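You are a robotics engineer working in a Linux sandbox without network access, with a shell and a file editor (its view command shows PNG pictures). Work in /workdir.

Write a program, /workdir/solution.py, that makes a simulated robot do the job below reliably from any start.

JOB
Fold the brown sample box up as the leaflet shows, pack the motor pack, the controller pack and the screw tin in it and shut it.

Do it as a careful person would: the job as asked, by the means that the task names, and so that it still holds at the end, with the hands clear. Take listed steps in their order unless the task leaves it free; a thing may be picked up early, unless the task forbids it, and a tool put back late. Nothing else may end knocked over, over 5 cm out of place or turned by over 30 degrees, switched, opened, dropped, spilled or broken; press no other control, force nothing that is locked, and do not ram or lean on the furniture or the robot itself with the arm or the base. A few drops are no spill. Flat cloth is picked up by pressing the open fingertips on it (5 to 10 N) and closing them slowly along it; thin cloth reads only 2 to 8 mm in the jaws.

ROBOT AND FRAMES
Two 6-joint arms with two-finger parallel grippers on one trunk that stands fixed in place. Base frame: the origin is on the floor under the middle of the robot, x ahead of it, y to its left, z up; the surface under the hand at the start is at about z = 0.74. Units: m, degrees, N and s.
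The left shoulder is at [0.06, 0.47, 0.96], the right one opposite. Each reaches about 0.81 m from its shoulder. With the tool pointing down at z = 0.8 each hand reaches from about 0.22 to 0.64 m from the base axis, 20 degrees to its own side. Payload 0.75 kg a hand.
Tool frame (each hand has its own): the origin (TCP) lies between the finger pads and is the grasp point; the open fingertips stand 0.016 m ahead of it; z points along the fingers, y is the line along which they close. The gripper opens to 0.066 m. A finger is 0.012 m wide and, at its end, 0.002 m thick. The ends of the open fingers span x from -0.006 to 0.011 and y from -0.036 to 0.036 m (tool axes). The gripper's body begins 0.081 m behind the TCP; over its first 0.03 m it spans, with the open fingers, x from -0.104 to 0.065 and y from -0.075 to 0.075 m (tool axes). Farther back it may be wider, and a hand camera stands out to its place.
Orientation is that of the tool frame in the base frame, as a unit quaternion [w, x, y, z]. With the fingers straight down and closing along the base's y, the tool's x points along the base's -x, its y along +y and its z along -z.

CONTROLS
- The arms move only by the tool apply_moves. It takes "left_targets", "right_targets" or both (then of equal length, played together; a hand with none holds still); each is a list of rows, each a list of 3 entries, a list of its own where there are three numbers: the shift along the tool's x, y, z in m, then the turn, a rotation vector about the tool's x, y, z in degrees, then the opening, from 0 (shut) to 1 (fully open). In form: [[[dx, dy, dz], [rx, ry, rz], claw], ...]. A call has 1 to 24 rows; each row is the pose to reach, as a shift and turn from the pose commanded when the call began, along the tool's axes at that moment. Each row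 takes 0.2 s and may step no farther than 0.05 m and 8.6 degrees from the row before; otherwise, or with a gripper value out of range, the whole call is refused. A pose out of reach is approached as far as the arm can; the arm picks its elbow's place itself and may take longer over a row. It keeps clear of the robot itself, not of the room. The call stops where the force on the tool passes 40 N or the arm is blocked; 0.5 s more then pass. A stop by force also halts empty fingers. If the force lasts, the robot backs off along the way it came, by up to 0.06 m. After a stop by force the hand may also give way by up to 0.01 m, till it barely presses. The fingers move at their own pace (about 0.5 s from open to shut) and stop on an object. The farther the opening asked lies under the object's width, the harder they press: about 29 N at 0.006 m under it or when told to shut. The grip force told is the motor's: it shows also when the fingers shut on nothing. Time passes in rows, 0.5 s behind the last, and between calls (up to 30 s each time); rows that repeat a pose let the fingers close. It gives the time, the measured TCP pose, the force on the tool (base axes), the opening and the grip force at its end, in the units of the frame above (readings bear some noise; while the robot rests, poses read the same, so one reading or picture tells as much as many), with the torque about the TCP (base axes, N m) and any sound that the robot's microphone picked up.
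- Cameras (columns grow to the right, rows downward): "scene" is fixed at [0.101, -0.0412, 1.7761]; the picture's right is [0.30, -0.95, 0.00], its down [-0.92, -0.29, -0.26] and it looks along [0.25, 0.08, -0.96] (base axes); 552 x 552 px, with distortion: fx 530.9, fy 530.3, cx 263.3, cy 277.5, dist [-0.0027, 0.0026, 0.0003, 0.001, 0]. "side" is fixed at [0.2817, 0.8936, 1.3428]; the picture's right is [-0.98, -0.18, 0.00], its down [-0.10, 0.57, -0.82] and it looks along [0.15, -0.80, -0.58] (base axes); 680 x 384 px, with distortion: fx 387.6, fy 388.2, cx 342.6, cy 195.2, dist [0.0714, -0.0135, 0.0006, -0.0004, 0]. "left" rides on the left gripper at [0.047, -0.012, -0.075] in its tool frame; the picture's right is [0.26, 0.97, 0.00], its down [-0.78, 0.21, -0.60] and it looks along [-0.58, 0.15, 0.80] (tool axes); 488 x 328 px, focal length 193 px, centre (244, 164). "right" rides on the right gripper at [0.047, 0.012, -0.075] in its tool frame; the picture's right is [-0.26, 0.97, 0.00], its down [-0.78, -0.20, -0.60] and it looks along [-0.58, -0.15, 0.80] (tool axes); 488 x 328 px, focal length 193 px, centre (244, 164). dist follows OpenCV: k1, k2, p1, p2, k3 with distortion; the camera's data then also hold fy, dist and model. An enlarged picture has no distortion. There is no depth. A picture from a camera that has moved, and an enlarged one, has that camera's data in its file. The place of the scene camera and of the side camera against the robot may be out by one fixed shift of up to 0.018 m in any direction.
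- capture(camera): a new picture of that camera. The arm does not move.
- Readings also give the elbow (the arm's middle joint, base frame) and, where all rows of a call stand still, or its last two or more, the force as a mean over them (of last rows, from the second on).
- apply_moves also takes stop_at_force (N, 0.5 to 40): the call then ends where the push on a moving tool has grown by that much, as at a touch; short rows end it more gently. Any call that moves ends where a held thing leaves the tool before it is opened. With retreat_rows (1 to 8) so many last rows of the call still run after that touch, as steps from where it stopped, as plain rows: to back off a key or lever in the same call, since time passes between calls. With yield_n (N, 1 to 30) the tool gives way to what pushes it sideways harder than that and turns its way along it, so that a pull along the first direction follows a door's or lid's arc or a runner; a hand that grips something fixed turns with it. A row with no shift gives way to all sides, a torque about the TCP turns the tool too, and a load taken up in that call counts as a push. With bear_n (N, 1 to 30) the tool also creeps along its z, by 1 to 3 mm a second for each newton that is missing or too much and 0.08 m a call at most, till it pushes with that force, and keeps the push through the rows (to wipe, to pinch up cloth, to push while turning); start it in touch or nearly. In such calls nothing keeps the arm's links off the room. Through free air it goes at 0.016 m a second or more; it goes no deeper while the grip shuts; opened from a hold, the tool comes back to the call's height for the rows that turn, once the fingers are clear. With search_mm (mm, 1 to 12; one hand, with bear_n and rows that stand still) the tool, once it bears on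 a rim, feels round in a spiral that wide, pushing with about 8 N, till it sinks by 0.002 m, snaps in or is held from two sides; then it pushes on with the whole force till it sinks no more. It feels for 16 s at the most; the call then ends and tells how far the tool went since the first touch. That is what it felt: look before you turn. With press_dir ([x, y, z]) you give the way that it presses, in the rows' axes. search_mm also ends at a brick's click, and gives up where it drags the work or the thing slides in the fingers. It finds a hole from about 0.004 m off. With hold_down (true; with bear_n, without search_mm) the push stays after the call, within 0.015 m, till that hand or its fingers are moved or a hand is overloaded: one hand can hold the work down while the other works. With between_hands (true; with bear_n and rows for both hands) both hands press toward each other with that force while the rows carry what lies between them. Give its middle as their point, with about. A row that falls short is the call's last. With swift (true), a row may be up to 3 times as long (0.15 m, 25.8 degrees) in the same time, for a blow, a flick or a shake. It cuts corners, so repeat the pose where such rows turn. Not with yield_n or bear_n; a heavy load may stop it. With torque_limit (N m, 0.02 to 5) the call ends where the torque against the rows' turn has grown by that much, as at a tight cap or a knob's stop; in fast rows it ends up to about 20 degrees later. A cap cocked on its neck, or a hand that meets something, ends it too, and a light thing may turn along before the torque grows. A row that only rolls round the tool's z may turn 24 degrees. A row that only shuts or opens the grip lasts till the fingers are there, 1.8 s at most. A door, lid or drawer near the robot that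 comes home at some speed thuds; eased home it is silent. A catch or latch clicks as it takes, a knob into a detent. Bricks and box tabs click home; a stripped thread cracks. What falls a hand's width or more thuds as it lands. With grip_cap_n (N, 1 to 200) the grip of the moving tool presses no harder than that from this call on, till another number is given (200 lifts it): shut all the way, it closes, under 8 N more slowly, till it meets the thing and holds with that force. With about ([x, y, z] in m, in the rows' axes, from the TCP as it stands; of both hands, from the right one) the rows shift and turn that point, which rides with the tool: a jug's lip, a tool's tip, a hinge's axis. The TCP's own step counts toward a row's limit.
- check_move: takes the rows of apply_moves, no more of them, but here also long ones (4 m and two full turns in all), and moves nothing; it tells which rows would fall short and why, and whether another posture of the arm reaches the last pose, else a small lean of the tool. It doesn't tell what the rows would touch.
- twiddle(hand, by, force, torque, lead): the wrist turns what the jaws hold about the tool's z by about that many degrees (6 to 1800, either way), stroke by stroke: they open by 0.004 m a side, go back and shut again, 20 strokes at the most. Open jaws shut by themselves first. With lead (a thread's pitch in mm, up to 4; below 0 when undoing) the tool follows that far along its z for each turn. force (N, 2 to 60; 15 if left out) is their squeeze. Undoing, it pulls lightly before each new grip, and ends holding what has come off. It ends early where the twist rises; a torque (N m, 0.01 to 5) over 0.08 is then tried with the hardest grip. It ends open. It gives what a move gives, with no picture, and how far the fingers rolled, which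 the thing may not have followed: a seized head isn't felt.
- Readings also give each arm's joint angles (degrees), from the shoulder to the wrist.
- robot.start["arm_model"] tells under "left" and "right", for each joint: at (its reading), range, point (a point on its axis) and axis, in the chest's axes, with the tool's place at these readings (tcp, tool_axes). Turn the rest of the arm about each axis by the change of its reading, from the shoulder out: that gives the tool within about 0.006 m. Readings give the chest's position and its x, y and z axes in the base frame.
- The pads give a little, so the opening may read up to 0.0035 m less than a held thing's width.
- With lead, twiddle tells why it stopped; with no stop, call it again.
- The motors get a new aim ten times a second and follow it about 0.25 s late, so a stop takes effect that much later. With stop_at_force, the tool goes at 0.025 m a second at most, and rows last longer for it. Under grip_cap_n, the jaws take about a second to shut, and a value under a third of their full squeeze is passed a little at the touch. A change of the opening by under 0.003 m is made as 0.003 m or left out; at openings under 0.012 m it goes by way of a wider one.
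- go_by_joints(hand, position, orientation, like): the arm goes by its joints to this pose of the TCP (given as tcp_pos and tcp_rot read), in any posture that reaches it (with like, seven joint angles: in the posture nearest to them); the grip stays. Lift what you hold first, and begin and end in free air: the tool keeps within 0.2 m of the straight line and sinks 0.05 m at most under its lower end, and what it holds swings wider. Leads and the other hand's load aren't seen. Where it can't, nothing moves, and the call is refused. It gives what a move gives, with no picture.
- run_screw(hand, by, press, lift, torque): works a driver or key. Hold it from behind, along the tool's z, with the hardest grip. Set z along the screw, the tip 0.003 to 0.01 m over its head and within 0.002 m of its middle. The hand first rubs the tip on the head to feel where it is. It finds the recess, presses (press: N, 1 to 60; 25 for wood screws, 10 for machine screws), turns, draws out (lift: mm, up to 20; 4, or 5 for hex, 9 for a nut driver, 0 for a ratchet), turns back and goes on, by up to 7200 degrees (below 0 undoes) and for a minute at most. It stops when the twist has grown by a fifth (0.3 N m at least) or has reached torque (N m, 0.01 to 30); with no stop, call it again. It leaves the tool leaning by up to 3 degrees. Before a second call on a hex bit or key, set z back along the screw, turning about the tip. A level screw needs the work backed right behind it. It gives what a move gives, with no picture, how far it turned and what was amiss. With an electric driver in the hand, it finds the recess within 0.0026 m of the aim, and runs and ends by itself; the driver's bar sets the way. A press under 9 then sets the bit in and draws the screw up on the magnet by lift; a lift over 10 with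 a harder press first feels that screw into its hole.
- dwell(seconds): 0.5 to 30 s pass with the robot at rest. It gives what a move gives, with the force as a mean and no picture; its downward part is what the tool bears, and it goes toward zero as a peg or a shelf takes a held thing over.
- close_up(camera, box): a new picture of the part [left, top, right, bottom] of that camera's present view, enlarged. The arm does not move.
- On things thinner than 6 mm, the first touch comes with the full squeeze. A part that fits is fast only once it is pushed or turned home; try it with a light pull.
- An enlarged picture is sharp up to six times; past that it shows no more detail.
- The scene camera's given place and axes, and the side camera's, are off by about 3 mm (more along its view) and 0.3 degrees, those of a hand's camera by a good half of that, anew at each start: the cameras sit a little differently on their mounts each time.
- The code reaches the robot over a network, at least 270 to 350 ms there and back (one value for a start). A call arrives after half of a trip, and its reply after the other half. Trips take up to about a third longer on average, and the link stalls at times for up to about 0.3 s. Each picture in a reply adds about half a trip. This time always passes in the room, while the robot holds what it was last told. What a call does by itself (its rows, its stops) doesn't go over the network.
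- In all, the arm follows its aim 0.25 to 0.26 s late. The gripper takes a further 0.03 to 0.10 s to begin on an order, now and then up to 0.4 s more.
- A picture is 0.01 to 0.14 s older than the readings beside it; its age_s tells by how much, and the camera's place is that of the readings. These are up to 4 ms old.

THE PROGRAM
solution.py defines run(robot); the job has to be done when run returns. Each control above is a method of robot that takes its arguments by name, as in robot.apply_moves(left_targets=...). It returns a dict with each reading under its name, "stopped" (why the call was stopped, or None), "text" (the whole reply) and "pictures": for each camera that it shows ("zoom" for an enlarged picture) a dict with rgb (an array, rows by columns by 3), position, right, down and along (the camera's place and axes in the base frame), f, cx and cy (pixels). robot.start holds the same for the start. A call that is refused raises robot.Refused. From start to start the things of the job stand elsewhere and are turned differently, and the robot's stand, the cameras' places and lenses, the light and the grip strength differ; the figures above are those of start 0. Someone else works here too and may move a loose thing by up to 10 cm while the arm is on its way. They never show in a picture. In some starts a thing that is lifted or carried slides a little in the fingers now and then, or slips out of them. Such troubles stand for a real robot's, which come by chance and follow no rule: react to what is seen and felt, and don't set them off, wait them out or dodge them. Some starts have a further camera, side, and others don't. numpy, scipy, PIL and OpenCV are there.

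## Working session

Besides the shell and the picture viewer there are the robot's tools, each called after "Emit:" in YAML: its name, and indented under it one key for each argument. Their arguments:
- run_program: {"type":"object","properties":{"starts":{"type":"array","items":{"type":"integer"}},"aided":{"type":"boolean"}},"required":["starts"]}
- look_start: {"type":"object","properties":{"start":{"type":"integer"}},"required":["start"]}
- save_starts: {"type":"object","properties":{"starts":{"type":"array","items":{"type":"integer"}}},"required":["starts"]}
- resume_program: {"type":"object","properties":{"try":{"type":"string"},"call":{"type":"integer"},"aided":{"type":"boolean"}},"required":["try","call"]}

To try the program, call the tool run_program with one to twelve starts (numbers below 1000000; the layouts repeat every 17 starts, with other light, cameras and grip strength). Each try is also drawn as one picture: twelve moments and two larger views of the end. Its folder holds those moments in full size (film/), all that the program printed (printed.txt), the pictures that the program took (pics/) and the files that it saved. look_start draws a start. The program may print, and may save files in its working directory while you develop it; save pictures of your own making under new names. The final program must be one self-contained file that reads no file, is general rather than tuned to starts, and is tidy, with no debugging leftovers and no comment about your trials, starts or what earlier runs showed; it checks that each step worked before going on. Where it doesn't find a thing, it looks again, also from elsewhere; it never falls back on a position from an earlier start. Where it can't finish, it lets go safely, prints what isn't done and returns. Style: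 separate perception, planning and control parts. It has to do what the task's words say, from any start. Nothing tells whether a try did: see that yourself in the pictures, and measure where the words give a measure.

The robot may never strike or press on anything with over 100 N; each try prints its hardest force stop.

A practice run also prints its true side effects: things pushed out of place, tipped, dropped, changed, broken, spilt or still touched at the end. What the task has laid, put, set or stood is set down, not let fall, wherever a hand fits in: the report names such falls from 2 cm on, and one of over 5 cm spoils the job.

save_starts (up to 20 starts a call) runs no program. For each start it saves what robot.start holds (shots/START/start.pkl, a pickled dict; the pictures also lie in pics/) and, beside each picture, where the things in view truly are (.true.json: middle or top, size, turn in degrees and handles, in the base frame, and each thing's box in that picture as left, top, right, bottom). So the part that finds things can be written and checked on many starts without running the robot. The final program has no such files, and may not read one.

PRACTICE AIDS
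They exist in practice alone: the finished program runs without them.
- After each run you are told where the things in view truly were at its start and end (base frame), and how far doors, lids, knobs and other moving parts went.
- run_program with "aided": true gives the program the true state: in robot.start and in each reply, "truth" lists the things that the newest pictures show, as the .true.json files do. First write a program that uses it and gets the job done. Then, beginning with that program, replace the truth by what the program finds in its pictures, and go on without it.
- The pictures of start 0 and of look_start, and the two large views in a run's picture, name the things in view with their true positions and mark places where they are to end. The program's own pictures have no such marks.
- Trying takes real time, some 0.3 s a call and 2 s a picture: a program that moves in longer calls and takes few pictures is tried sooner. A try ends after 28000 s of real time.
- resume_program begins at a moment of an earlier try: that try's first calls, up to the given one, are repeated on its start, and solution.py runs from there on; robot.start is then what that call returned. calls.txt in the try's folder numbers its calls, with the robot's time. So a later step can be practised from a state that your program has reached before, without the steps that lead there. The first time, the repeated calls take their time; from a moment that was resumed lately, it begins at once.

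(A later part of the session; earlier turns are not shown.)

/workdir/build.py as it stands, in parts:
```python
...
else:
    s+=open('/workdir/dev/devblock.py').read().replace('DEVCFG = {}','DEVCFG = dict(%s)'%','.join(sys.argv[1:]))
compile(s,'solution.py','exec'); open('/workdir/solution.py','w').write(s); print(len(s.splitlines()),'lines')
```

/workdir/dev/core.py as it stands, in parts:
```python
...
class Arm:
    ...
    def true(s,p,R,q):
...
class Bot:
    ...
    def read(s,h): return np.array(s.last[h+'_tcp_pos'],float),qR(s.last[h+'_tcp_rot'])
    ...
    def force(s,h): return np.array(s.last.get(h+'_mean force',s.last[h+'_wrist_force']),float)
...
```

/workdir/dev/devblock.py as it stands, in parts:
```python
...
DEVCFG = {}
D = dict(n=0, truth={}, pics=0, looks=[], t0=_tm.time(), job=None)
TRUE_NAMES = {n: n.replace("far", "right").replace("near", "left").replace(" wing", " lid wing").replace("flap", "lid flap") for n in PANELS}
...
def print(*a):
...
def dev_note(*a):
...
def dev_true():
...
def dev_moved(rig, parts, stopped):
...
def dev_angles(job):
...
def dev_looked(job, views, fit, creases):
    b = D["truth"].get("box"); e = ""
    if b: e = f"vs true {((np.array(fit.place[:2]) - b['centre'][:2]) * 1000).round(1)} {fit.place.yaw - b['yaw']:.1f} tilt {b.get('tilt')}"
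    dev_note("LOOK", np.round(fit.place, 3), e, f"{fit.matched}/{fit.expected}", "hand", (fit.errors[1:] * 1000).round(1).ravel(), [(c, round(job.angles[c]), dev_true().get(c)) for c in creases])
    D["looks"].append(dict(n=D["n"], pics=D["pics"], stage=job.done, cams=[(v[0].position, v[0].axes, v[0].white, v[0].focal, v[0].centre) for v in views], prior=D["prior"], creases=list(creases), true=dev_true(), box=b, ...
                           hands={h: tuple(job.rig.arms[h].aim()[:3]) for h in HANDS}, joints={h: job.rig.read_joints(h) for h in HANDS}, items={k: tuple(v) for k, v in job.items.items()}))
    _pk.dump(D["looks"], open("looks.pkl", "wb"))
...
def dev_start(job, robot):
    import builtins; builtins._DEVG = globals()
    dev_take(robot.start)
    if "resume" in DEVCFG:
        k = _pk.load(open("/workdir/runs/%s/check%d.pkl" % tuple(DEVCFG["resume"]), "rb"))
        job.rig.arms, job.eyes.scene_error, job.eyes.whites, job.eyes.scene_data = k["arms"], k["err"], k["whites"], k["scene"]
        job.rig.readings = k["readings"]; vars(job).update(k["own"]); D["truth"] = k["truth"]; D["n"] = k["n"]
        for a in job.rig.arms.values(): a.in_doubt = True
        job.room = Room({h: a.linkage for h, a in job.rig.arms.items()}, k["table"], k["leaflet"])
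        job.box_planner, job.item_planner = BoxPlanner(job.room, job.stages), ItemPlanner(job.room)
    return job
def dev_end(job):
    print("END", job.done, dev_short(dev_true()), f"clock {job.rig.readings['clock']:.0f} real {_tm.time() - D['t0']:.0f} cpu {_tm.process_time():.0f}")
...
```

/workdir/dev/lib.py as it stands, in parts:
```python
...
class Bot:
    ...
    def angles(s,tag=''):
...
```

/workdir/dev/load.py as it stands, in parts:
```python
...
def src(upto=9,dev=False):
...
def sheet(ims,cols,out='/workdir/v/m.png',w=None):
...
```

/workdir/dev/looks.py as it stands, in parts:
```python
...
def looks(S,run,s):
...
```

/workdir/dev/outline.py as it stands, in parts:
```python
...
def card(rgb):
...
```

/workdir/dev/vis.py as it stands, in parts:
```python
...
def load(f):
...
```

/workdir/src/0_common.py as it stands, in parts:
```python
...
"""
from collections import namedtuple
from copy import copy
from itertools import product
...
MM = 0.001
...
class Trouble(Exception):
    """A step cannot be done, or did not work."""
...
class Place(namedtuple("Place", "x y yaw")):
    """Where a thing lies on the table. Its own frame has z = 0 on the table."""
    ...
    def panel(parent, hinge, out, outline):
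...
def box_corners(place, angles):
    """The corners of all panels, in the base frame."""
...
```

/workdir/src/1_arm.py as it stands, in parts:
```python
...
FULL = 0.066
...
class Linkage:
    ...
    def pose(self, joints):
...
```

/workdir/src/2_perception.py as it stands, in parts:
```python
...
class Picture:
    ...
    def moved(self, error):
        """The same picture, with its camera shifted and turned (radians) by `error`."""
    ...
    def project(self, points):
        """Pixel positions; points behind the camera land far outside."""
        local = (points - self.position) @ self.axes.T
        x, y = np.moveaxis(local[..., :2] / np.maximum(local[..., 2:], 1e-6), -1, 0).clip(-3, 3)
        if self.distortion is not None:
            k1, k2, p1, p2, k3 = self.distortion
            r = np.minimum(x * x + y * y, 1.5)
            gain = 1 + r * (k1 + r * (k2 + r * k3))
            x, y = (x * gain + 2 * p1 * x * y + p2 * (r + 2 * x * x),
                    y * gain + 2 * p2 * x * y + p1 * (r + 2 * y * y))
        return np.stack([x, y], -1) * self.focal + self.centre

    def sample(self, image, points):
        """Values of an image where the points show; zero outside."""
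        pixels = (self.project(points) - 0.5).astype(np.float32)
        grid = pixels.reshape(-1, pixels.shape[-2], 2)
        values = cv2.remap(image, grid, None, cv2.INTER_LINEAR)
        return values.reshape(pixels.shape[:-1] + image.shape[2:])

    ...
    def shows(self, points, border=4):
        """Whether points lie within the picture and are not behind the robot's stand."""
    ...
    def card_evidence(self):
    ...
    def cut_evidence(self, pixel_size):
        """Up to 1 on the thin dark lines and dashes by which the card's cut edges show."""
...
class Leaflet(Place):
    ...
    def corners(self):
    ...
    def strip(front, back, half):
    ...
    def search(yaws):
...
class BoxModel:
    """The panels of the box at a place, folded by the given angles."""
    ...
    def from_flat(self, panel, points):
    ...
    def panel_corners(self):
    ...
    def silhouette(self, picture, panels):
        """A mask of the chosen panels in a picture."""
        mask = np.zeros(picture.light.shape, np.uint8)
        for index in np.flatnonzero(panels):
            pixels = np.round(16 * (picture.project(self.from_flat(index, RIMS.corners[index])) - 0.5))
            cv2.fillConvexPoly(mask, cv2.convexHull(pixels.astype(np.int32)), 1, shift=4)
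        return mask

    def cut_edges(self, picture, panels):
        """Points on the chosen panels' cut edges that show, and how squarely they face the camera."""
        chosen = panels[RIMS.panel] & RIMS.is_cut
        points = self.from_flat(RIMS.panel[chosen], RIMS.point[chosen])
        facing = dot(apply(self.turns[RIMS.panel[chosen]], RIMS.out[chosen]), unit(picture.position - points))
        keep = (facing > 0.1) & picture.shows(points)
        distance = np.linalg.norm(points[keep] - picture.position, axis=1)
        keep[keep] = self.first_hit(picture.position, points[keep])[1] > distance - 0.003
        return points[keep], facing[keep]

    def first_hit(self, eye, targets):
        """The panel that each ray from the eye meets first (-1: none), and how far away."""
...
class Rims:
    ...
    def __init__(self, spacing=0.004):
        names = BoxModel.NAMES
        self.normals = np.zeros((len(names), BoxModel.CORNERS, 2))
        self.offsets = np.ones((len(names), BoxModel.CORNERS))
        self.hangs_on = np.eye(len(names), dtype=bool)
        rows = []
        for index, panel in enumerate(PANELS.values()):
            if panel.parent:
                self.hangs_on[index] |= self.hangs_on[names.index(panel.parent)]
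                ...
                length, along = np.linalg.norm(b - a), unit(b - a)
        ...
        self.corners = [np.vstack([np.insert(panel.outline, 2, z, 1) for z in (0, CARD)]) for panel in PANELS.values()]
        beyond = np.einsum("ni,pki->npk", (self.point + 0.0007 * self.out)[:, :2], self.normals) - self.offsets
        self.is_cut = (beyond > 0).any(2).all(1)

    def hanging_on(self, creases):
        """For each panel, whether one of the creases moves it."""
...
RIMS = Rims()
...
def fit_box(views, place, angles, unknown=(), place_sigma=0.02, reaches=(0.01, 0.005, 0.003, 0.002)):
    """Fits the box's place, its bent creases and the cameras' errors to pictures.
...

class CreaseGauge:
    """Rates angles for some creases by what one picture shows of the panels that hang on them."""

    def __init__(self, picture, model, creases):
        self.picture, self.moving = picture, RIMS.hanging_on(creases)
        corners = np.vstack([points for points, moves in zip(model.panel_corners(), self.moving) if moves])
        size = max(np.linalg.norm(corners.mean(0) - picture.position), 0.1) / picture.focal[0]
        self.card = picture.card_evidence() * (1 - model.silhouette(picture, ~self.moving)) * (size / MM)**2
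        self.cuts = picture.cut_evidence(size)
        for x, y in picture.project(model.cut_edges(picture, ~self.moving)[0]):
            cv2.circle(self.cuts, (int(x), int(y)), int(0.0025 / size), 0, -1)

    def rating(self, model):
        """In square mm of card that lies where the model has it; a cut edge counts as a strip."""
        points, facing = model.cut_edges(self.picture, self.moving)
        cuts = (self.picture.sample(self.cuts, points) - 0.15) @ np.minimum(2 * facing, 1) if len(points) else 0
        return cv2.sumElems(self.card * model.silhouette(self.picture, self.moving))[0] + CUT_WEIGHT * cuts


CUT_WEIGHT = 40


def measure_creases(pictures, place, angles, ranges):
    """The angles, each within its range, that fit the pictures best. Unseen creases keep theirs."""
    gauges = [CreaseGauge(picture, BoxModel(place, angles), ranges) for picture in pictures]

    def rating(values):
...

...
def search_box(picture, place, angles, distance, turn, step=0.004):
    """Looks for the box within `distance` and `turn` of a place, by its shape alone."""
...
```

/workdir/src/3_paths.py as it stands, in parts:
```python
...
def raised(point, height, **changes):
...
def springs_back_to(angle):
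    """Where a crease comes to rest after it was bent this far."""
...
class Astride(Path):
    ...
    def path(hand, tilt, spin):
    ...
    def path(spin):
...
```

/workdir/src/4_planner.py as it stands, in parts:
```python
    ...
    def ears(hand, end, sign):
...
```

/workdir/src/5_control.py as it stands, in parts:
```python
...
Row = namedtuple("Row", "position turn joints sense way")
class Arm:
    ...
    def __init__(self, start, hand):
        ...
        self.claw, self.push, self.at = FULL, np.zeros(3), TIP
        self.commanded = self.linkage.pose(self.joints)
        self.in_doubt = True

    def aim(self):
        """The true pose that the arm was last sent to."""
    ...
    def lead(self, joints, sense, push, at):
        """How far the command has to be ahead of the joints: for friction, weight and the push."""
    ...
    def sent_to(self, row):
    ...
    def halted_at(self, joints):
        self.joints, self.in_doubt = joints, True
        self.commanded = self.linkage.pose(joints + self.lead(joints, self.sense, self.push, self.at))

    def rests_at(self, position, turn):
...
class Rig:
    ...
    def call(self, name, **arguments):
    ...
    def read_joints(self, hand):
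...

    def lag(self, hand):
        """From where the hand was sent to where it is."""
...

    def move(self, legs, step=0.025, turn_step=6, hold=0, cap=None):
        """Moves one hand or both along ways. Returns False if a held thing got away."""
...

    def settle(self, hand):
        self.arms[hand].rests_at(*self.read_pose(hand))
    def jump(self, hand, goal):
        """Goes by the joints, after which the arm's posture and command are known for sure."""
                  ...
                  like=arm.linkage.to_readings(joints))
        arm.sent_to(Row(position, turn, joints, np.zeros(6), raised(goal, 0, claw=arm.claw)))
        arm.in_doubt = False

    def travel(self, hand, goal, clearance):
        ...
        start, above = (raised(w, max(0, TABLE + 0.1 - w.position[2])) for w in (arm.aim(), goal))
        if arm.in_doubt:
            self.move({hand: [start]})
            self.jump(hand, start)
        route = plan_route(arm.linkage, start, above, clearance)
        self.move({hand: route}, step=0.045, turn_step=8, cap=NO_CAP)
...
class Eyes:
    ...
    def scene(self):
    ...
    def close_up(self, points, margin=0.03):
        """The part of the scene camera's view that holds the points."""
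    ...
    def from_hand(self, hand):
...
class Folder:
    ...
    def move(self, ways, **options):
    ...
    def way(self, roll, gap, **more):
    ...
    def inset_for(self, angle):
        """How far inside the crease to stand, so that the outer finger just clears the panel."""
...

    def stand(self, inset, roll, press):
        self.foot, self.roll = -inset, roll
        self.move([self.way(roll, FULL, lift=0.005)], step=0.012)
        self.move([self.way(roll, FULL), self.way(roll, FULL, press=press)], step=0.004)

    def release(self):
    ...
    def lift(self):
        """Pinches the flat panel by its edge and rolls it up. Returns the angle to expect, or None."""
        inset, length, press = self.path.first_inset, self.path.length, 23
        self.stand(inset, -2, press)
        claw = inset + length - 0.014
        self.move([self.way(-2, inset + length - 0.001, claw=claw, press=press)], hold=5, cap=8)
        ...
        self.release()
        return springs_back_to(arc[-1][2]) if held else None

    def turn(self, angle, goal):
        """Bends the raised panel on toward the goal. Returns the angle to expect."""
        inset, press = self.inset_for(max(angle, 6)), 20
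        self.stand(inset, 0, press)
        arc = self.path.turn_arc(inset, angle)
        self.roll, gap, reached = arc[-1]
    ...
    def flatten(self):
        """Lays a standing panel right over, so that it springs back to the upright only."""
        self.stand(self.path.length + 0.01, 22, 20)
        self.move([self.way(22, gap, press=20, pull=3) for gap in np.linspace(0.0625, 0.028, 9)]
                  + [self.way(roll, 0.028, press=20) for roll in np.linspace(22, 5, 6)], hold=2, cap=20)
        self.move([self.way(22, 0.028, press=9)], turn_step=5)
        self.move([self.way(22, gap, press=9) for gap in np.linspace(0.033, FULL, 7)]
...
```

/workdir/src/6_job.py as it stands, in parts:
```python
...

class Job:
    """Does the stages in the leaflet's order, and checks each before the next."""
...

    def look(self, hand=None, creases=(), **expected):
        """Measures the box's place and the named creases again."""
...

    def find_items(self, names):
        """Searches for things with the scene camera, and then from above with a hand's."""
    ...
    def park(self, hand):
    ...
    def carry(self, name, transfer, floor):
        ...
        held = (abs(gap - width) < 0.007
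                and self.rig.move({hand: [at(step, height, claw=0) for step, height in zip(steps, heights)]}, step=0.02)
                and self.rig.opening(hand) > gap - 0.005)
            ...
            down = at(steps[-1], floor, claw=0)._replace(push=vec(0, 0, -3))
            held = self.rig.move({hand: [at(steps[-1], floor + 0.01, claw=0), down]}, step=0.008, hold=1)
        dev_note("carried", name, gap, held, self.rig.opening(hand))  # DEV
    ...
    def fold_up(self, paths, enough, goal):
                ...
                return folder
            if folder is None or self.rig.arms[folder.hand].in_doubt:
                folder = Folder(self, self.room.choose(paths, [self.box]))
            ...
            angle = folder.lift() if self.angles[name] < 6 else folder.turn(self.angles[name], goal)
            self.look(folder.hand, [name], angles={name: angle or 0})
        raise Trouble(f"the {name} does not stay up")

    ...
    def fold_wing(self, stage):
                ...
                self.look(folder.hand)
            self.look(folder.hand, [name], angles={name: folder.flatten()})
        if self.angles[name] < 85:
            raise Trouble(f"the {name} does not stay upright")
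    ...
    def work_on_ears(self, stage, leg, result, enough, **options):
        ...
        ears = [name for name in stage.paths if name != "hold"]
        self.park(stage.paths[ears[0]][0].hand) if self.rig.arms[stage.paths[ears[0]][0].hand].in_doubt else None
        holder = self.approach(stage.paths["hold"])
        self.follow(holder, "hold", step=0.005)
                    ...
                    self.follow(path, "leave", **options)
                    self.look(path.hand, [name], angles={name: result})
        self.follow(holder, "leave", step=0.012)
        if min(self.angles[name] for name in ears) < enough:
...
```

```bash
cd /workdir && python3 - <<'E'
import re
def sub(f,a,b,n=1):
    s=open(f).read(); assert s.count(a)>=1,(f,a); open(f,'w').write(s.replace(a,b) if n==0 else s.replace(a,b,n))
f='src/5_control.py'
sub('src/0_common.py','from collections import namedtuple\n','import re\nfrom collections import namedtuple\n')
sub(f,'''        self.commanded = self.linkage.pose(self.joints)
        self.in_doubt = True
''','''        self.commanded = self.linkage.pose(self.joints)
''')
sub(f,'''        self.joints, self.in_doubt = joints, True
        self.commanded = self.linkage.pose(joints + self.lead(joints, self.sense, self.push, self.at))
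''','''        """After a stop the robot holds the arm where it is, without any push."""
        self.joints, self.sense, self.push = joints, np.zeros(6), np.zeros(3)
        self.commanded = self.linkage.pose(joints + self.lead(joints, self.sense, self.push, self.at))
''')
s=open(f).read()
a=s.index('    def move(self, legs, step=0.025'); b=s.index('    def settle(self, hand):')
s=s[:a]+'''    def move(self, legs, step=0.025, turn_step=6, hold=0, cap=None, carrying=False):
        """Moves one hand or both along ways. Returns False if what is carried gets away.

        The robot also stops when card springs out of the jaws; the move then goes on.
        """
        rows = {hand: self.arms[hand].rows(ways, step, turn_step) for hand, ways in legs.items()}
        count = max(map(len, rows.values())) + hold
        rows = {hand: own + own[-1:] * (count - len(own)) for hand, own in rows.items()}
        options = {"grip_cap_n": cap} if cap else {}
        for first in range(0, count, 24):
            parts = {hand: own[first:first + 24] for hand, own in rows.items()}
            targets = {hand + "_targets": self.arms[hand].targets(part) for hand, part in parts.items()}
            stopped = self.call("apply_moves", **targets, **options)["stopped"]
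            told_row = re.search(r"row (\\d+)", stopped or "")
            reached = int(told_row.group(1)) if told_row else 24
            for hand, part in parts.items():
                self.arms[hand].sent_to(part[:reached][-1])
            dev_moved(self, parts, stopped)  # DEV
            if stopped:
                rest = {hand: [arm.aim()] for hand, arm in self.arms.items() if arm.push.any()}
                rest |= {hand: [row.way for row in own[min(first + reached, count - 1):]] for hand, own in rows.items()}
                for hand, arm in self.arms.items():
                    arm.halted_at(self.read_joints(hand))
                if "held thing" not in stopped:
                    raise Trouble(f"a move was {stopped}")
                return not carrying and self.move(rest, step, turn_step)
        return True

'''+s[b:]
open(f,'w').write(s)
sub(f,'''        arm.sent_to(Row(position, turn, joints, np.zeros(6), raised(goal, 0, claw=arm.claw)))
        arm.in_doubt = False
''','''        arm.sent_to(Row(position, turn, joints, np.zeros(6), raised(goal, 0, claw=arm.claw)))
''')
sub(f,'''        if arm.in_doubt:
            self.move({hand: [start]})
            self.jump(hand, start)
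''','')
sub(f,'''    def lag(self, hand):''','''    def borne(self, hand):
        """How hard the hand presses down, by the robot's rough reading."""
        return self.readings[hand + "_wrist_force"][2]

    def lag(self, hand):''')
sub(f,'''    def stand(self, inset, roll, press):
        self.foot, self.roll = -inset, roll
        self.move([self.way(roll, FULL, lift=0.005)], step=0.012)
        self.move([self.way(roll, FULL), self.way(roll, FULL, press=press)], step=0.004)
''','''    def stand(self, inset, roll, force):
        """Sets the fingertips down. Returns the push at which they bear with about that force."""
        self.foot, self.roll = -inset, roll
        self.move([self.way(roll, FULL, lift=0.005)], step=0.012)
        self.move([self.way(roll, FULL), self.way(roll, FULL, press=14)], step=0.004)
        press = np.clip(14 + (force - self.rig.borne(self.hand)) / 1.3, 12, 27)
        self.move([self.way(roll, FULL, press=press)])
        return press
''')
sub(f,'''        inset, length, press = self.path.first_inset, self.path.length, 23
        self.stand(inset, -2, press)
''','''        inset, length = self.path.first_inset, self.path.length
        press = self.stand(inset, -2, 29)
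''')
sub(f,'''        inset, press = self.inset_for(max(angle, 6)), 20
        self.stand(inset, 0, press)
''','''        inset = self.inset_for(max(angle, 6))
        press = self.stand(inset, 0, 26)
''')
sub(f,'''        self.stand(self.path.length + 0.01, 22, 20)
        self.move([self.way(22, gap, press=20, pull=3) for gap in np.linspace(0.0625, 0.028, 9)]
                  + [self.way(roll, 0.028, press=20) for roll in np.linspace(22, 5, 6)], hold=2, cap=20)
''','''        press = self.stand(self.path.length + 0.01, 22, 26)
        self.move([self.way(22, gap, press=press, pull=3) for gap in np.linspace(0.0625, 0.028, 9)]
                  + [self.way(roll, 0.028, press=press) for roll in np.linspace(22, 5, 6)], hold=2, cap=20)
''')
f='src/6_job.py'
sub(f,'if folder is None or self.rig.arms[folder.hand].in_doubt:','if folder is None:',0)
sub(f,'''        self.park(stage.paths[ears[0]][0].hand) if self.rig.arms[stage.paths[ears[0]][0].hand].in_doubt else None
''','''        self.park(stage.paths[ears[0]][0].hand)
''')
sub(f,'''for step, height in zip(steps, heights)]}, step=0.02)''','''for step, height in zip(steps, heights)]}, step=0.02, carrying=True)''')
sub(f,'''down]}, step=0.008, hold=1)''','''down]}, step=0.008, hold=1, carrying=True)''')
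f='dev/devblock.py'
sub(f,'''        for a in job.rig.arms.values(): a.in_doubt = True
''','')
sub(f,'''        k = _pk.load(open("/workdir/runs/%s/check%d.pkl" % tuple(DEVCFG["resume"]), "rb"))''','''        import os, glob
        st = os.getcwd().rsplit("_start", 1)[1].split("_")[0]
        k = _pk.load(open(glob.glob("/workdir/runs/%03d*_start%s/check%d.pkl" % (DEVCFG["resume"][0], st, DEVCFG["resume"][1]))[0], "rb"))''')
sub(f,'''    return job
def dev_end''','''    if "exp" in DEVCFG:
        exec(open("/workdir/dev/exp.py").read(), globals()); globals()[DEVCFG["exp"]](job); job.done = 99
    return job
def dev_fresh(job, *names):
    for n in names:
        if D["truth"].get(TRUE_NAMES[n], {}).get("n") != D["n"]:
            a = job.angles | dev_true(); m = BoxModel(job.box, a); c = m.panel_corners()[m.NAMES.index(n)].mean(0)
            job.eyes.close_up(c[None], 0.03)
    dev_note("TRUE", [(n, dev_true().get(n), D["n"] - D["truth"].get(TRUE_NAMES[n], {}).get("n", 0)) for n in names], "tilt", D["truth"]["box"].get("tilt"))
    return dev_true()
def dev_end''')
sub(f,'''true=dev_true(), box=b,''','''true=dev_true(), age={n: D["n"] - D["truth"][t]["n"] for n, t in TRUE_NAMES.items() if t in D["truth"]}, box=b,''')
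E
ls runs | tail -20 | tr '\n' ' '; python3 - <<'E'
import json,glob
f=sorted(glob.glob('/workdir/shots/0/pics/*scene*.true.json'))[0]
for t in json.load(open(f))['things']: print({k:v for k,v in t.items() if k in('name','now','mass','range')})
E
```

```text
055_start14 055_start16 055_start3 055_start4 055_start5 055_start6 055_start8 056_start3 057_start0 057_start1 057_start10 057_start11 057_start2 057_start3 057_start4 057_start5 057_start6 057_start7 057_start8 057_start9 {'name': 'brown sample box'}
{'name': 'motor pack'}
{'name': 'brown sample box inside'}
{'name': 'controller pack'}
{'name': 'screw tin'}
{'name': 'brown sample box left front ear', 'now': -0.0}
{'name': 'brown sample box left side', 'now': 0.0}
{'name': 'brown sample box front wall', 'now': -0.0}
{'name': 'brown sample box wall top', 'now': -0.0}
{'name': 'brown sample box inner wall', 'now': -0.0}
{'name': 'brown sample box left back ear', 'now': 0.0}
{'name': 'brown sample box back wall', 'now': -0.0}
{'name': 'brown sample box right front ear', 'now': -0.0}
{'name': 'brown sample box right side', 'now': 0.0}
{'name': 'brown sample box right back ear', 'now': 0.0}
{'name': 'brown sample box left lid wing', 'now': 0.0}
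```

```bash
cd /workdir && time python3 dev/t_ang.py 057 0,1,2,3,4,5,6,7,9,10,11
```

```text
0.13422513008117676
(0, 'far side') 33 median abs [ 1.5 14.2  0.9  1.7] mean -0.4 bad [(0, 70, 24, -9, -13, -2), (0, 77, 41, -33, -36, -1), (2, 79, 25, -13, -18, -2), (2, 86, 40, -38, -40, 2), (4, 86, 23, -11, -14, 4), (5, 70, 24, -16, -16, -2), (6, 88, 23, -14, -17, -1), (7, 80, 24, -10, -14, -1), (9, 205, 23, -14, -15, 0), (10, 79, 25, -10, -17, -1), (11, 139, 22, -13, -14, -1)]
(1, 'near side') 40 median abs [1.5 2.  0.8 1.8] mean -1.0 bad [(3, 130, 76, 19, -1, 19), (5, 125, 76, 17, -1, 17), (9, 260, 76, 16, -2, 16), (10, 123, 76, 19, -3, 19)]
(2, 'far back ear') 11 median abs [0.9 1.2 1.  1.9] mean 0.3 bad [(0, 147, 125, -15, -45, -15)]
(2, 'near back ear') 15 median abs [2.8 4.5 2.8 4. ] mean -0.2 bad [(0, 161, 40, 59, 50, 58), (0, 172, 36, -38, 39, -38), (0, 215, 124, -43, -49, -43), (3, 181, 46, 58, 29, 58), (4, 277, 62, 36, 35, 40), (10, 177, 42, 52, 31, 62)]
(3, 'far front ear') 11 median abs [1.1 1.2 1.2 1.2] mean 1.1 bad []
(3, 'near front ear') 11 median abs [1.5 1.3 1.8 1.1] mean 1.5 bad []
(4, 'inner wall') 22 median abs [ 6.4  1.2 11.2  9.4] mean -4.9 bad [(0, 262, 13, -12, -3, -16), (1, 221, 14, -8, -1, -16), (2, 214, 12, -10, -3, -14), (3, 289, 20, -5, -2, -16), (4, 364, 0, 6, 0, 9), (4, 378, 0, 6, 0, 10), (4, 385, 0, 6, 0, 9), (4, 392, 0, 6, 0, 9), (4, 399, 0, 6, 0, 9), (4, 406, 0, 6, 0, 10), (4, 424, 14, -11, -2, -16), (5, 202, 16, -11, -2, -16), (6, 221, 16, -8, 2, -16), (7, 202, 16, -8, -1, -18), (9, 338, 12, -12, -1, -14), (10, 240, 15, -14, -4, -16), (11, 292, 13, -8, -2, -12)]
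(5, 'far back ear') 2 median abs [0.6 0.7 1.  4.6] mean 0.4 bad []
(5, 'near back ear') 2 median abs [2.4 5.  2.4 4.8] mean -2.4 bad []
(6, 'near wing') 5 median abs [1.7 1.7 0.8 2.8] mean -0.5 bad []
(7, 'far wing') 6 median abs [2.2 2.3 3.8 2.2] mean 2.2 bad []
(8, 'flap') 4 median abs [2.9 1.4 3.2 5.1] mean -2.9 bad []
real	0m33.639s
user	0m33.225s
sys	0m0.207s
```

```bash
cd /workdir && cat > dev/t_show.py <<'E'
import sys,time; sys.path.insert(0,'/workdir/dev')
from looks import *
import cv2
S=src(2); ims=[]
for spec in sys.argv[2:]:
    s,n,k=map(int,spec.split(':'))
    for L in looks(S,sys.argv[1],s):
        if L['n']!=n: continue
        V=L['views'](); c=L['creases']
        ang={k:(0. if abs(v)<4 else v) for k,v in L['prior'][1].items()}
        fit=S.fit_box(V,S.Place(*L['prior'][0]),ang,c,reaches=(0.02,0.012,0.006,0.003,0.002))
        p=V[k][0].moved(fit.errors[k]); m=S.BoxModel(fit.place,fit.angles|{x:L['true'][x] for x in c})
        px=p.project(np.vstack([q for q,mv in zip(m.panel_corners(),S.RIMS.hanging_on(c or ['base'])) if mv]))
        mid=(px.min(0)+px.max(0))/2; h=min(np.ptp(px,axis=0).max()/2+25,260); z=200/h
        M=np.array([[z,0,200-z*mid[0]],[0,z,200-z*mid[1]]])
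        im=cv2.warpAffine(np.clip(p.colour*190,0,255).astype(np.uint8),M,(400,400),flags=cv2.INTER_CUBIC)
        pts=m.from_flat(S.RIMS.panel,S.RIMS.point); hit,far=m.first_hit(p.position,pts); vis=far>np.linalg.norm(pts-p.position,axis=1)-0.004
        for q in (p.project(pts[vis])-0.5)@M[:,:2].T+M[:,2]: cv2.circle(im,(int(q[0]),int(q[1])),1,(0,0,255),-1)
        ims.append(im)
sheet(ims,4)
E
python3 dev/t_show.py 057 0:77:0 3:130:1 0:262:1 3:181:1
```

```text
(no output)
```

View /workdir/v/m.png

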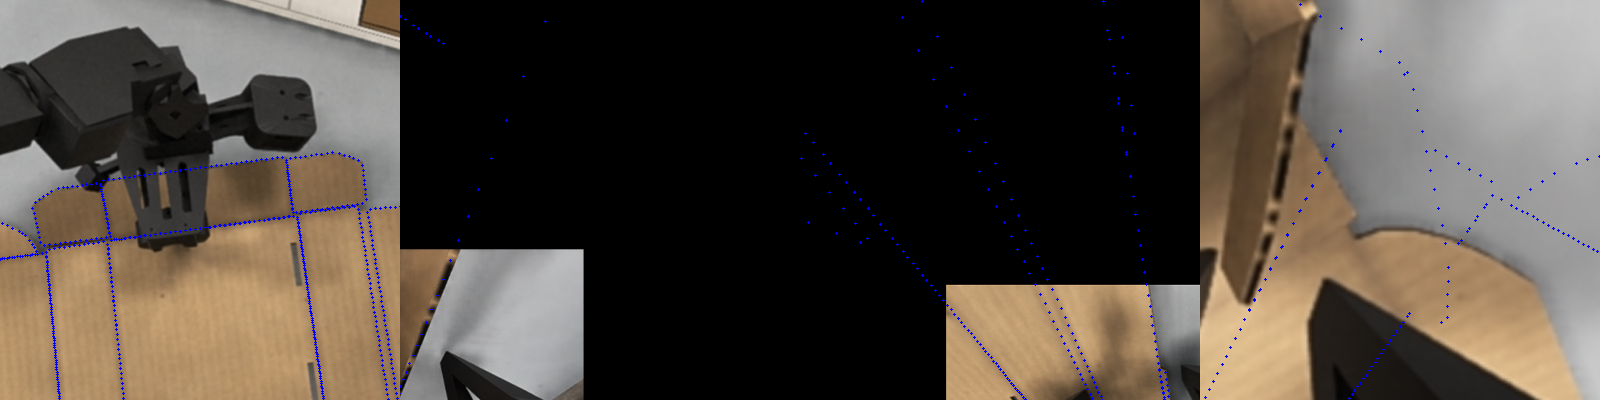

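```bash
cd /workdir && cat > dev/ed.py <<'E'
def sub(f,a,b,n=1):
    f='/workdir/'+f; s=open(f).read(); assert s.count(a)>=1,(f,a); open(f,'w').write(s.replace(a,b) if n==0 else s.replace(a,b,n))
def between(f,a,b,new):
    f='/workdir/'+f; s=open(f).read(); i=s.index(a); j=s.index(b,i+len(a)) if b else len(s); open(f,'w').write(s[:i]+new+s[j:])
C,A,P,PA,PL,CO,J=['src/'+x for x in '0_common.py 1_arm.py 2_perception.py 3_paths.py 4_planner.py 5_control.py 6_job.py'.split()]
E
python3 - <<'E'
import sys; sys.path.insert(0,'dev')
from ed import *
sub(P,'-1, 0).clip(-3, 3)','-1, 0).clip(-80, 80)')
sub(P,'''    def sample(self, image, points):''','''    def hull_of(self, corners):
        """The outline of a convex body, in sixteenths of a pixel; what is behind the camera is cut off."""
        depth = (corners - self.position) @ self.axes[2] - 0.005
        points = [corners[depth > 0]]
        for corner, behind in zip(corners[depth <= 0], depth[depth <= 0]):
            points.append(corner + (points[0] - corner) * (behind / (behind - depth[depth > 0]))[:, None])
        pixels = np.round(16 * (self.project(np.vstack(points)) - 0.5)).astype(np.int32)
        return cv2.convexHull(pixels) if len(pixels) else np.full((1, 1, 2), -99, np.int32)

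    def sample(self, image, points):''')
sub(P,'''            pixels = np.round(16 * (picture.project(self.from_flat(index, RIMS.corners[index])) - 0.5))
            cv2.fillConvexPoly(mask, cv2.convexHull(pixels.astype(np.int32)), 1, shift=4)
''','''            cv2.fillConvexPoly(mask, picture.hull_of(self.from_flat(index, RIMS.corners[index])), 1, shift=4)
''')
E
cat > dev/t_curve.py <<'E'
import sys,time; sys.path.insert(0,'/workdir/dev')
from looks import *
S=src(2)
for spec in sys.argv[2:]:
    s,n=map(int,spec.split(':'))
    for L in looks(S,sys.argv[1],s):
        if L['n']!=n: continue
        V=L['views'](); c=L['creases']
        ang={k:(0. if abs(v)<4 else v) for k,v in L['prior'][1].items()}
        fit=S.fit_box(V,S.Place(*L['prior'][0]),ang,c,reaches=(0.02,0.012,0.006,0.003,0.002))
        tr=L['true'][c[0]]; print(spec,c,tr,fit.matched,fit.expected); xs=np.arange(max(0,tr-40),tr+24,4).round(); print('    ',xs.astype(int))
        for v,e in zip(V,fit.errors):
            g=S.CreaseGauge(v[0].moved(e),S.BoxModel(fit.place,fit.angles),c); r=[]
            for w in (0,40):
                S.CUT_WEIGHT=w; r.append(np.array([g.rating(S.BoxModel(fit.place,fit.angles|{c[0]:x})) for x in xs]))
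            print('area',(r[0]-r[0].max()).round().astype(int)); print('cut ',(r[1]-r[0]).round().astype(int))
E
python3 dev/t_curve.py 057 0:77 3:130 0:262
```

```text
0:77 ['far side'] 40.9 259 264
     [ 1  5  9 13 17 21 25 29 33 37 41 45 49 53 57 61]
area [ -250   -85  -108  -198  -300  -325  -337  -328  -284  -194   -87     0  -104  -377  -700 -1078]
cut  [ 326  261  199  140   83    0    0    0  -74 -108 -107 -121 -207 -281 -343 -367]
area [ -559  -345  -188  -175  -195  -211  -207  -182  -133   -48     0  -248  -572 -1007 -1535 -2168]
cut  [   0    0    0    0    0    0    0    0   -4   17   22  -76 -134 -170 -187 -198]
3:130 ['near side'] 76.1 345 348
     [36 40 44 48 52 56 60 64 68 72 76 80 84 88 92 96]
area [-910 -821 -729 -626 -525 -411 -271 -168  -96  -30    0 -176 -311 -298 -292 -292]
cut  [-388 -390 -391 -392 -391 -388 -384 -378 -331  -24   -6 -285 -339 -329 -355 -378]
area [-3828 -3780 -3693 -3523 -3304 -2974 -2568 -2070 -1445  -745     0  -285 -1131 -2026 -2902 -2908]
cut  [   0  -35  -74  -99 -120 -143 -159 -168 -169 -145  791 -144 -165 -160 -104 -165]
0:262 ['inner wall'] 13.4 247 249
     [ 0  4  8 12 16 20 24 28 32 36]
area [ -63  -26    0   -3  -31  -64 -101 -156 -224 -296]
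cut  [  13   14   13   11    8  -64 -100 -134 -167 -199]
area [-110  -70  -31    0  -26 -126 -262 -435 -652 -911]
cut  [   0    0    0   12    3  -39  -58  -75 -100 -116]
```

```bash
cd /workdir && python3 - <<'E'
import sys; sys.path.insert(0,'dev')
from ed import *
between(P,'class CreaseGauge:','def measure_creases','''class CreaseGauge:
    """Rates angles for some creases by what one picture shows of the panels that hang on them."""

    CUT_WORTH = 40

    def __init__(self, picture, model, creases):
        self.picture, self.moving = picture, RIMS.hanging_on(creases)
        corners = np.vstack([points for points, moves in zip(model.panel_corners(), self.moving) if moves])
        size = max(np.linalg.norm(corners.mean(0) - picture.position), 0.1) / picture.focal[0]
        self.card = picture.card_evidence() * (1 - model.silhouette(picture, ~self.moving)) * (size / MM)**2
        self.cuts = picture.cut_evidence(size) - 0.15 * (picture.light > 0.4).astype(np.float32)
        fixed = ~self.moving[RIMS.panel]
        rims = model.from_flat(RIMS.panel[fixed], RIMS.point[fixed])
        for x, y in picture.project(rims[model.in_sight(picture, rims)]):
            cv2.circle(self.cuts, (int(x), int(y)), int(0.0028 / size), 0, -1)

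    def rating(self, model):
        """In square mm of card that lies where the model has it; a cut edge counts as a strip."""
        points, facing = model.cut_edges(self.picture, self.moving)
        cuts = self.picture.sample(self.cuts, points) @ np.minimum(2 * facing, 1) if len(points) else 0
        return cv2.sumElems(self.card * model.silhouette(self.picture, self.moving))[0] + self.CUT_WORTH * cuts


''')
sub(P,'''        keep = (facing > 0.1) & picture.shows(points)
        distance = np.linalg.norm(points[keep] - picture.position, axis=1)
        keep[keep] = self.first_hit(picture.position, points[keep])[1] > distance - 0.003
        return points[keep], facing[keep]
''','''        keep = facing > 0.1
        keep[keep] = self.in_sight(picture, points[keep])
        return points[keep], facing[keep]

    def in_sight(self, picture, points):
        distance = np.linalg.norm(points - picture.position, axis=1)
        return picture.shows(points) & (self.first_hit(picture.position, points)[1] > distance - 0.003)
''')
E
sed -i 's/S.CUT_WEIGHT=w/S.CreaseGauge.CUT_WORTH=w/' dev/t_curve.py; python3 dev/t_ang.py 057 0,1,2,3,4,5,6,7,9,10,11
```

```text
0.17213129997253418
(0, 'far side') 33 median abs [ 1.5 14.2  0.9  1.7] mean -0.3 bad [(0, 70, 24, -9, -13, -2), (2, 79, 25, -12, -18, -2), (4, 86, 23, -11, -14, 4), (5, 70, 24, -14, -16, -2), (6, 88, 23, -14, -17, -1), (7, 80, 24, -10, -14, -1), (9, 205, 23, -14, -15, 0), (10, 79, 25, -10, -17, -1), (11, 139, 22, -13, -14, -1)]
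(1, 'near side') 40 median abs [0.8 2.  0.7 1.8] mean -0.8 bad []
(2, 'far back ear') 11 median abs [0.5 1.2 1.  1.9] mean 0.3 bad [(0, 147, 125, -18, -45, -18)]
(2, 'near back ear') 15 median abs [2.8 5.5 2.8 4. ] mean -0.2 bad [(0, 161, 40, 59, 61, 59), (0, 172, 36, -38, 40, -38), (0, 215, 124, -42, -49, -30), (3, 181, 46, 59, 29, 59), (4, 277, 62, 44, 35, 44), (10, 177, 42, 31, 31, 63)]
(3, 'far front ear') 11 median abs [1.1 1.2 1.5 1.2] mean 1.1 bad []
(3, 'near front ear') 11 median abs [1.4 1.3 1.8 1.1] mean 1.4 bad []
(4, 'inner wall') 22 median abs [4.  1.  5.1 9.4] mean -0.3 bad [(1, 221, 14, -6, -1, -6), (4, 364, 0, 6, 0, 9), (4, 378, 0, 6, 0, 10), (4, 385, 0, 6, 0, 9), (4, 392, 0, 6, 0, 9), (4, 399, 0, 6, 0, 9), (4, 406, 0, 6, 0, 10), (11, 279, 6, -5, -3, -6)]
(5, 'far back ear') 2 median abs [0.7 0.7 1.  4.6] mean 0.7 bad []
(5, 'near back ear') 2 median abs [2.4 5.  2.4 4.8] mean -2.4 bad []
(6, 'near wing') 5 median abs [1.7 1.7 0.8 2.8] mean -0.5 bad []
(7, 'far wing') 6 median abs [1.9 2.6 1.6 2.2] mean 1.9 bad []
(8, 'flap') 4 median abs [2.1 1.  3.2 5.1] mean -2.1 bad []
```

```bash
cd /workdir && python3 dev/t_curve.py 057 2:79 4:378 && python3 - <<'E'
import sys,time; sys.path.insert(0,'/workdir/dev')
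from looks import *
import cv2
S=src(2); ims=[]
for s,n,k in ((2,79,0),(4,378,1)):
  for L in looks(S,'057',s):
    if L['n']!=n: continue
    V=L['views'](); c=L['creases']; ang={k:(0. if abs(v)<4 else v) for k,v in L['prior'][1].items()}
    fit=S.fit_box(V,S.Place(*L['prior'][0]),ang,c,reaches=(0.02,0.012,0.006,0.003,0.002))
    p=V[k][0].moved(fit.errors[k]); g=S.CreaseGauge(p,S.BoxModel(fit.place,fit.angles),c)
    im=np.clip(p.colour*170,0,255); im[...,2]+=np.clip(g.cuts,0,1)*400; im[...,1]+=g.card/g.card.max()*30
    ims.append(im[:int(im.shape[0]*.62)] if k==0 else im)
sheet(ims,2,w=640)
E
```

```text
2:79 ['far side'] 24.7 263 264
     [ 0  4  8 12 16 20 24 28 32 36 40 44 48]
area [-289 -123  -29  -28  -58  -94 -101  -97  -43    0  -19 -126 -296]
cut  [ 380  313  241  170    0    0    0    0  -44  -68  -94 -121 -145]
area [ -590  -376  -192   -72   -20    -7     0   -17   -43  -184  -398  -716 -1097]
cut  [   0    0    0    0    0    0    0    0  -34  -90 -114 -141 -167]
4:378 ['inner wall'] -0.4 309 315
     [ 0  4  8 12 16 20]
area [   0  -32  -74 -104 -128 -143]
cut  [  0   0   0   0   0 -15]
area [-123  -52   -3    0  -30  -57]
cut  [0 0 0 0 0 0]
```

View /workdir/v/m.png

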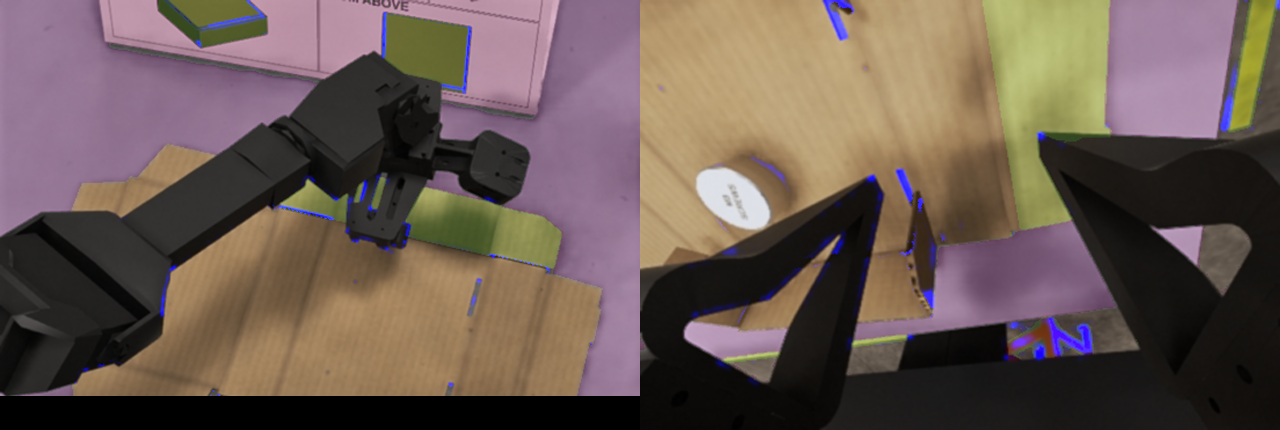

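```bash
cd /workdir && python3 - <<'E'
import sys; sys.path.insert(0,'dev')
from ed import *
sub(P,'''        beyond = np.einsum("ni,pki->npk", (self.point + 0.0007 * self.out)[:, :2], self.normals) - self.offsets
        self.is_cut = (beyond > 0).any(2).all(1)
''','''        beyond = np.einsum("ni,pki->npk", (self.point + 0.004 * self.out)[:, :2], self.normals) - self.offsets
        self.is_free = (beyond > 0).any(2).all(1)
''')
sub(P,'RIMS.is_cut','RIMS.is_free')
between(J,'    def look(self, hand=None','    def find_items','''    def look(self, hand=None, **ranges):
        """Measures the box's place again, and the creases for which a range of angles is given."""
        ranges = {name.replace("_", " "): limits for name, limits in ranges.items()}
        views = [(self.eyes.close_up(box_corners(self.box, self.angles)), 0.0002, 0.0002)]
        if hand:
            views.append((self.eyes.from_hand(hand), 0.003, 0.012))
        dev_angles(self)  # DEV
        fit = fit_box(views, self.box, self.angles, ranges, reaches=(0.02, 0.012, 0.006, 0.003, 0.002))
        if fit.matched < max(30, 0.6 * fit.expected):
            place = search_box(self.eyes.scene(), self.box, self.angles, 0.14, 36)[1]
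            views[0] = (self.eyes.close_up(box_corners(place, self.angles)), 0.0002, 0.0002)
            fit = max(fit, fit_box(views, place, self.angles, ranges), key=lambda each: each.matched)
            if fit.matched < max(25, 0.45 * fit.expected):
                dev_looked(self, views, fit, ranges)  # DEV
                raise Trouble("the box is not to be seen as it should be")
        self.box = fit.place
        if ranges:
            pictures = [view[0].moved(error) for view, error in zip(views, fit.errors)]
            self.angles |= measure_creases(pictures, fit.place, fit.angles, ranges)
        dev_looked(self, views, fit, ranges)  # DEV

''')
sub(J,'''    def look(self, hand=None, **ranges):
        """Measures the box's place again, and the creases for which a range of angles is given."""
        ranges = {name.replace("_", " "): limits for name, limits in ranges.items()}
''','''    def look(self, hand=None, creases=()):
        """Measures the box's place again, and the angles of the named creases."""
        ranges = {name: RANGES[name.removeprefix("far ").removeprefix("near ")] for name in creases}
''')
sub(J,'''class Job:''','''RANGES = {"side": (0, 100), "back ear": (0, 110), "front ear": (0, 110), "front wall": (0, 100), "inner wall": (0, 100),
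          "wing": (0, 110), "flap": (0, 90), "back wall": (0, 95), "lid": (0, 100)}


class Job:''')
sub(J,'''            self.look(folder.hand, [name], angles={name: angle or 0})
''','''            self.angles[name] = angle
            self.look(None if name == "inner wall" else folder.hand, [name])
''')
sub(J,'''            self.look(folder.hand, [name], angles={name: folder.flatten()})
''','''            self.angles[name] = folder.flatten()
            self.look(folder.hand, [name])
''')
sub(CO,'return springs_back_to(arc[-1][2]) if held else None','return springs_back_to(arc[-1][2]) if held else 0')
sub(CO,'Returns the angle to expect, or None.','Returns the angle to expect.')
sub(J,'''                    self.look(path.hand, [name], angles={name: result})
''','''                    self.angles[name] = result
                    self.look(path.hand, [name])
''')
E
python3 dev/t_ang.py 057 0,1,2,3,4,5,6,7,9,10,11 | cut -c1-250;  python3 dev/lg.py 057 0,3,10 "back ears" 40 'travel|park|withdraw|hover|pinch|move_box|carry' | grep -E "==|NBE|near back" | cut -c1-150
```

```text
0.18336153030395508
(0, 'far side') 33 median abs [1.4 2.1 0.9 1.7] mean -0.1 bad [(2, 79, 25, -10, -15, -2), (5, 70, 24, -10, -7, -2), (7, 80, 24, -9, -13, -1), (11, 139, 22, -8, 8, -1)]
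(1, 'near side') 40 median abs [0.8 2.  0.7 1.8] mean -0.8 bad []
(2, 'far back ear') 11 median abs [0.5 1.2 1.  1.9] mean 0.3 bad [(0, 147, 125, -18, -45, -18)]
(2, 'near back ear') 15 median abs [2.8 5.5 2.8 4. ] mean -0.2 bad [(0, 161, 40, 59, 61, 59), (0, 172, 36, -38, 40, -38), (0, 215, 124, -42, -49, -30), (3, 181, 46, 59, 29, 59), (4, 277, 62, 44, 35, 44), (10, 177, 42, 31, 31, 63)]
(3, 'far front ear') 11 median abs [1.1 1.2 1.5 1.2] mean 1.1 bad []
(3, 'near front ear') 11 median abs [1.4 1.3 1.8 1.1] mean 1.4 bad []
(4, 'inner wall') 22 median abs [4.  1.  5.4 9.4] mean -1.2 bad [(1, 221, 14, -6, -1, -6), (4, 364, 0, 6, 0, 9), (4, 378, 0, 6, 0, 10), (4, 385, 0, 6, 0, 9), (4, 392, 0, 6, 0, 9), (4, 399, 0, 6, 0, 9), (4, 406, 0, 6, 0, 10), (11, 279, 6, -5, -3, -6)]
(5, 'far back ear') 2 median abs [0.7 0.7 1.  4.6] mean 0.7 bad []
(5, 'near back ear') 2 median abs [2.4 5.  2.4 4.8] mean -2.4 bad []
(6, 'near wing') 5 median abs [1.7 1.7 0.8 2.8] mean -0.5 bad []
(7, 'far wing') 6 median abs [1.9 2.6 1.6 2.2] mean 1.9 bad []
(8, 'flap') 4 median abs [2.1 1.  3.2 5.1] mean -2.1 bad []
== 0
155 turn l lag [4 4 0] F [-3 6 1] op 8.9/1 NS=90 NBE=52
156 turn l lag [4 3 1] F [-2 6 2] op 8.9/0 NBE=93
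157 leave l lag [3 1 1] F [1 -2 -2] op 19.6/0 NS=82 NBE=40
161 LOOK [0.339 -0.101 -34.796] vs true [3.5 1.5] 0.2 tilt 0 259/266 [('near back ear', 40, 40.0)]
166 turn l lag [3 0 -2] F [-3 5 1] op 8.1/0 NS=80 NBE=74
167 turn l lag [1 -2 -1] F [3 -6 -2] op 8.1/0 NBE=36
172 LOOK [0.321 -0.13 -19.082] vs true [3.3 1.7] -0.1 tilt 0 221/237 [('near back ear', 36, 35.5)]
== 3
175 turn l lag [-1 1 -1] F [-2 6 2] op 9.2/1 NS=90 NBE=61
176 turn l lag [-2 -1 0] F [-1 4 0] op 8.7/0 NS=88 NBE=100
177 leave l lag [-3 -2 1] F [0 -1 -3] op 19.6/0 NS=76 NBE=46
181 LOOK [0.351 -0.095 -27.435] vs true [1. -3.9] -0.4 tilt 0 308/312 [('near back ear', 46, 45.6)]
186 turn l lag [28 20 -1] F [0 14 2] op 9.9/2 NBE=78
187 turn l lag [1 1 0] F [4 -7 -2] op 9.0/2 NS=74 NFE=3 NBE=132
188 leave l lag [0 1 1] F [0 -1 -2] op 20.0/0 NBE=69
190 LOOK [0.333 -0.098 -33.642] vs true [1. -4.4] -0.6 tilt 0 332/337 [('near back ear', 69, 68.7)]
== 10
171 turn l lag [4 2 0] F [-2 4 2] op 9.0/1 NS=89 NBE=55
172 turn l lag [4 1 -1] F [3 -6 -2] op 8.5/1 NS=86 NBE=95
173 leave l lag [3 0 -1] F [0 -2 -2] op 19.5/0 NS=77 NBE=42
177 LOOK [0.352 -0.06 -43.884] vs true [9.8 0.5] 0.1 tilt 0 233/244 [('near back ear', 42, 42.2)]
182 turn l lag [-1 -1 -1] F [4 -4 -2] op 9.7/0 NS=66 NBE=133
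183 turn l lag [-1 -1 -1] F [3 -4 -2] op 9.7/0 NS=62 NFE=3 NBE=148
184 leave l lag [-2 -1 -1] F [0 0 -2] op 19.8/0 NS=65 NBE=79
186 LOOK [0.35 -0.055 -37.377] vs true [10.1 0.7] -0.4 tilt 0 268/272 [('near back ear', 79, 79.0)]
```

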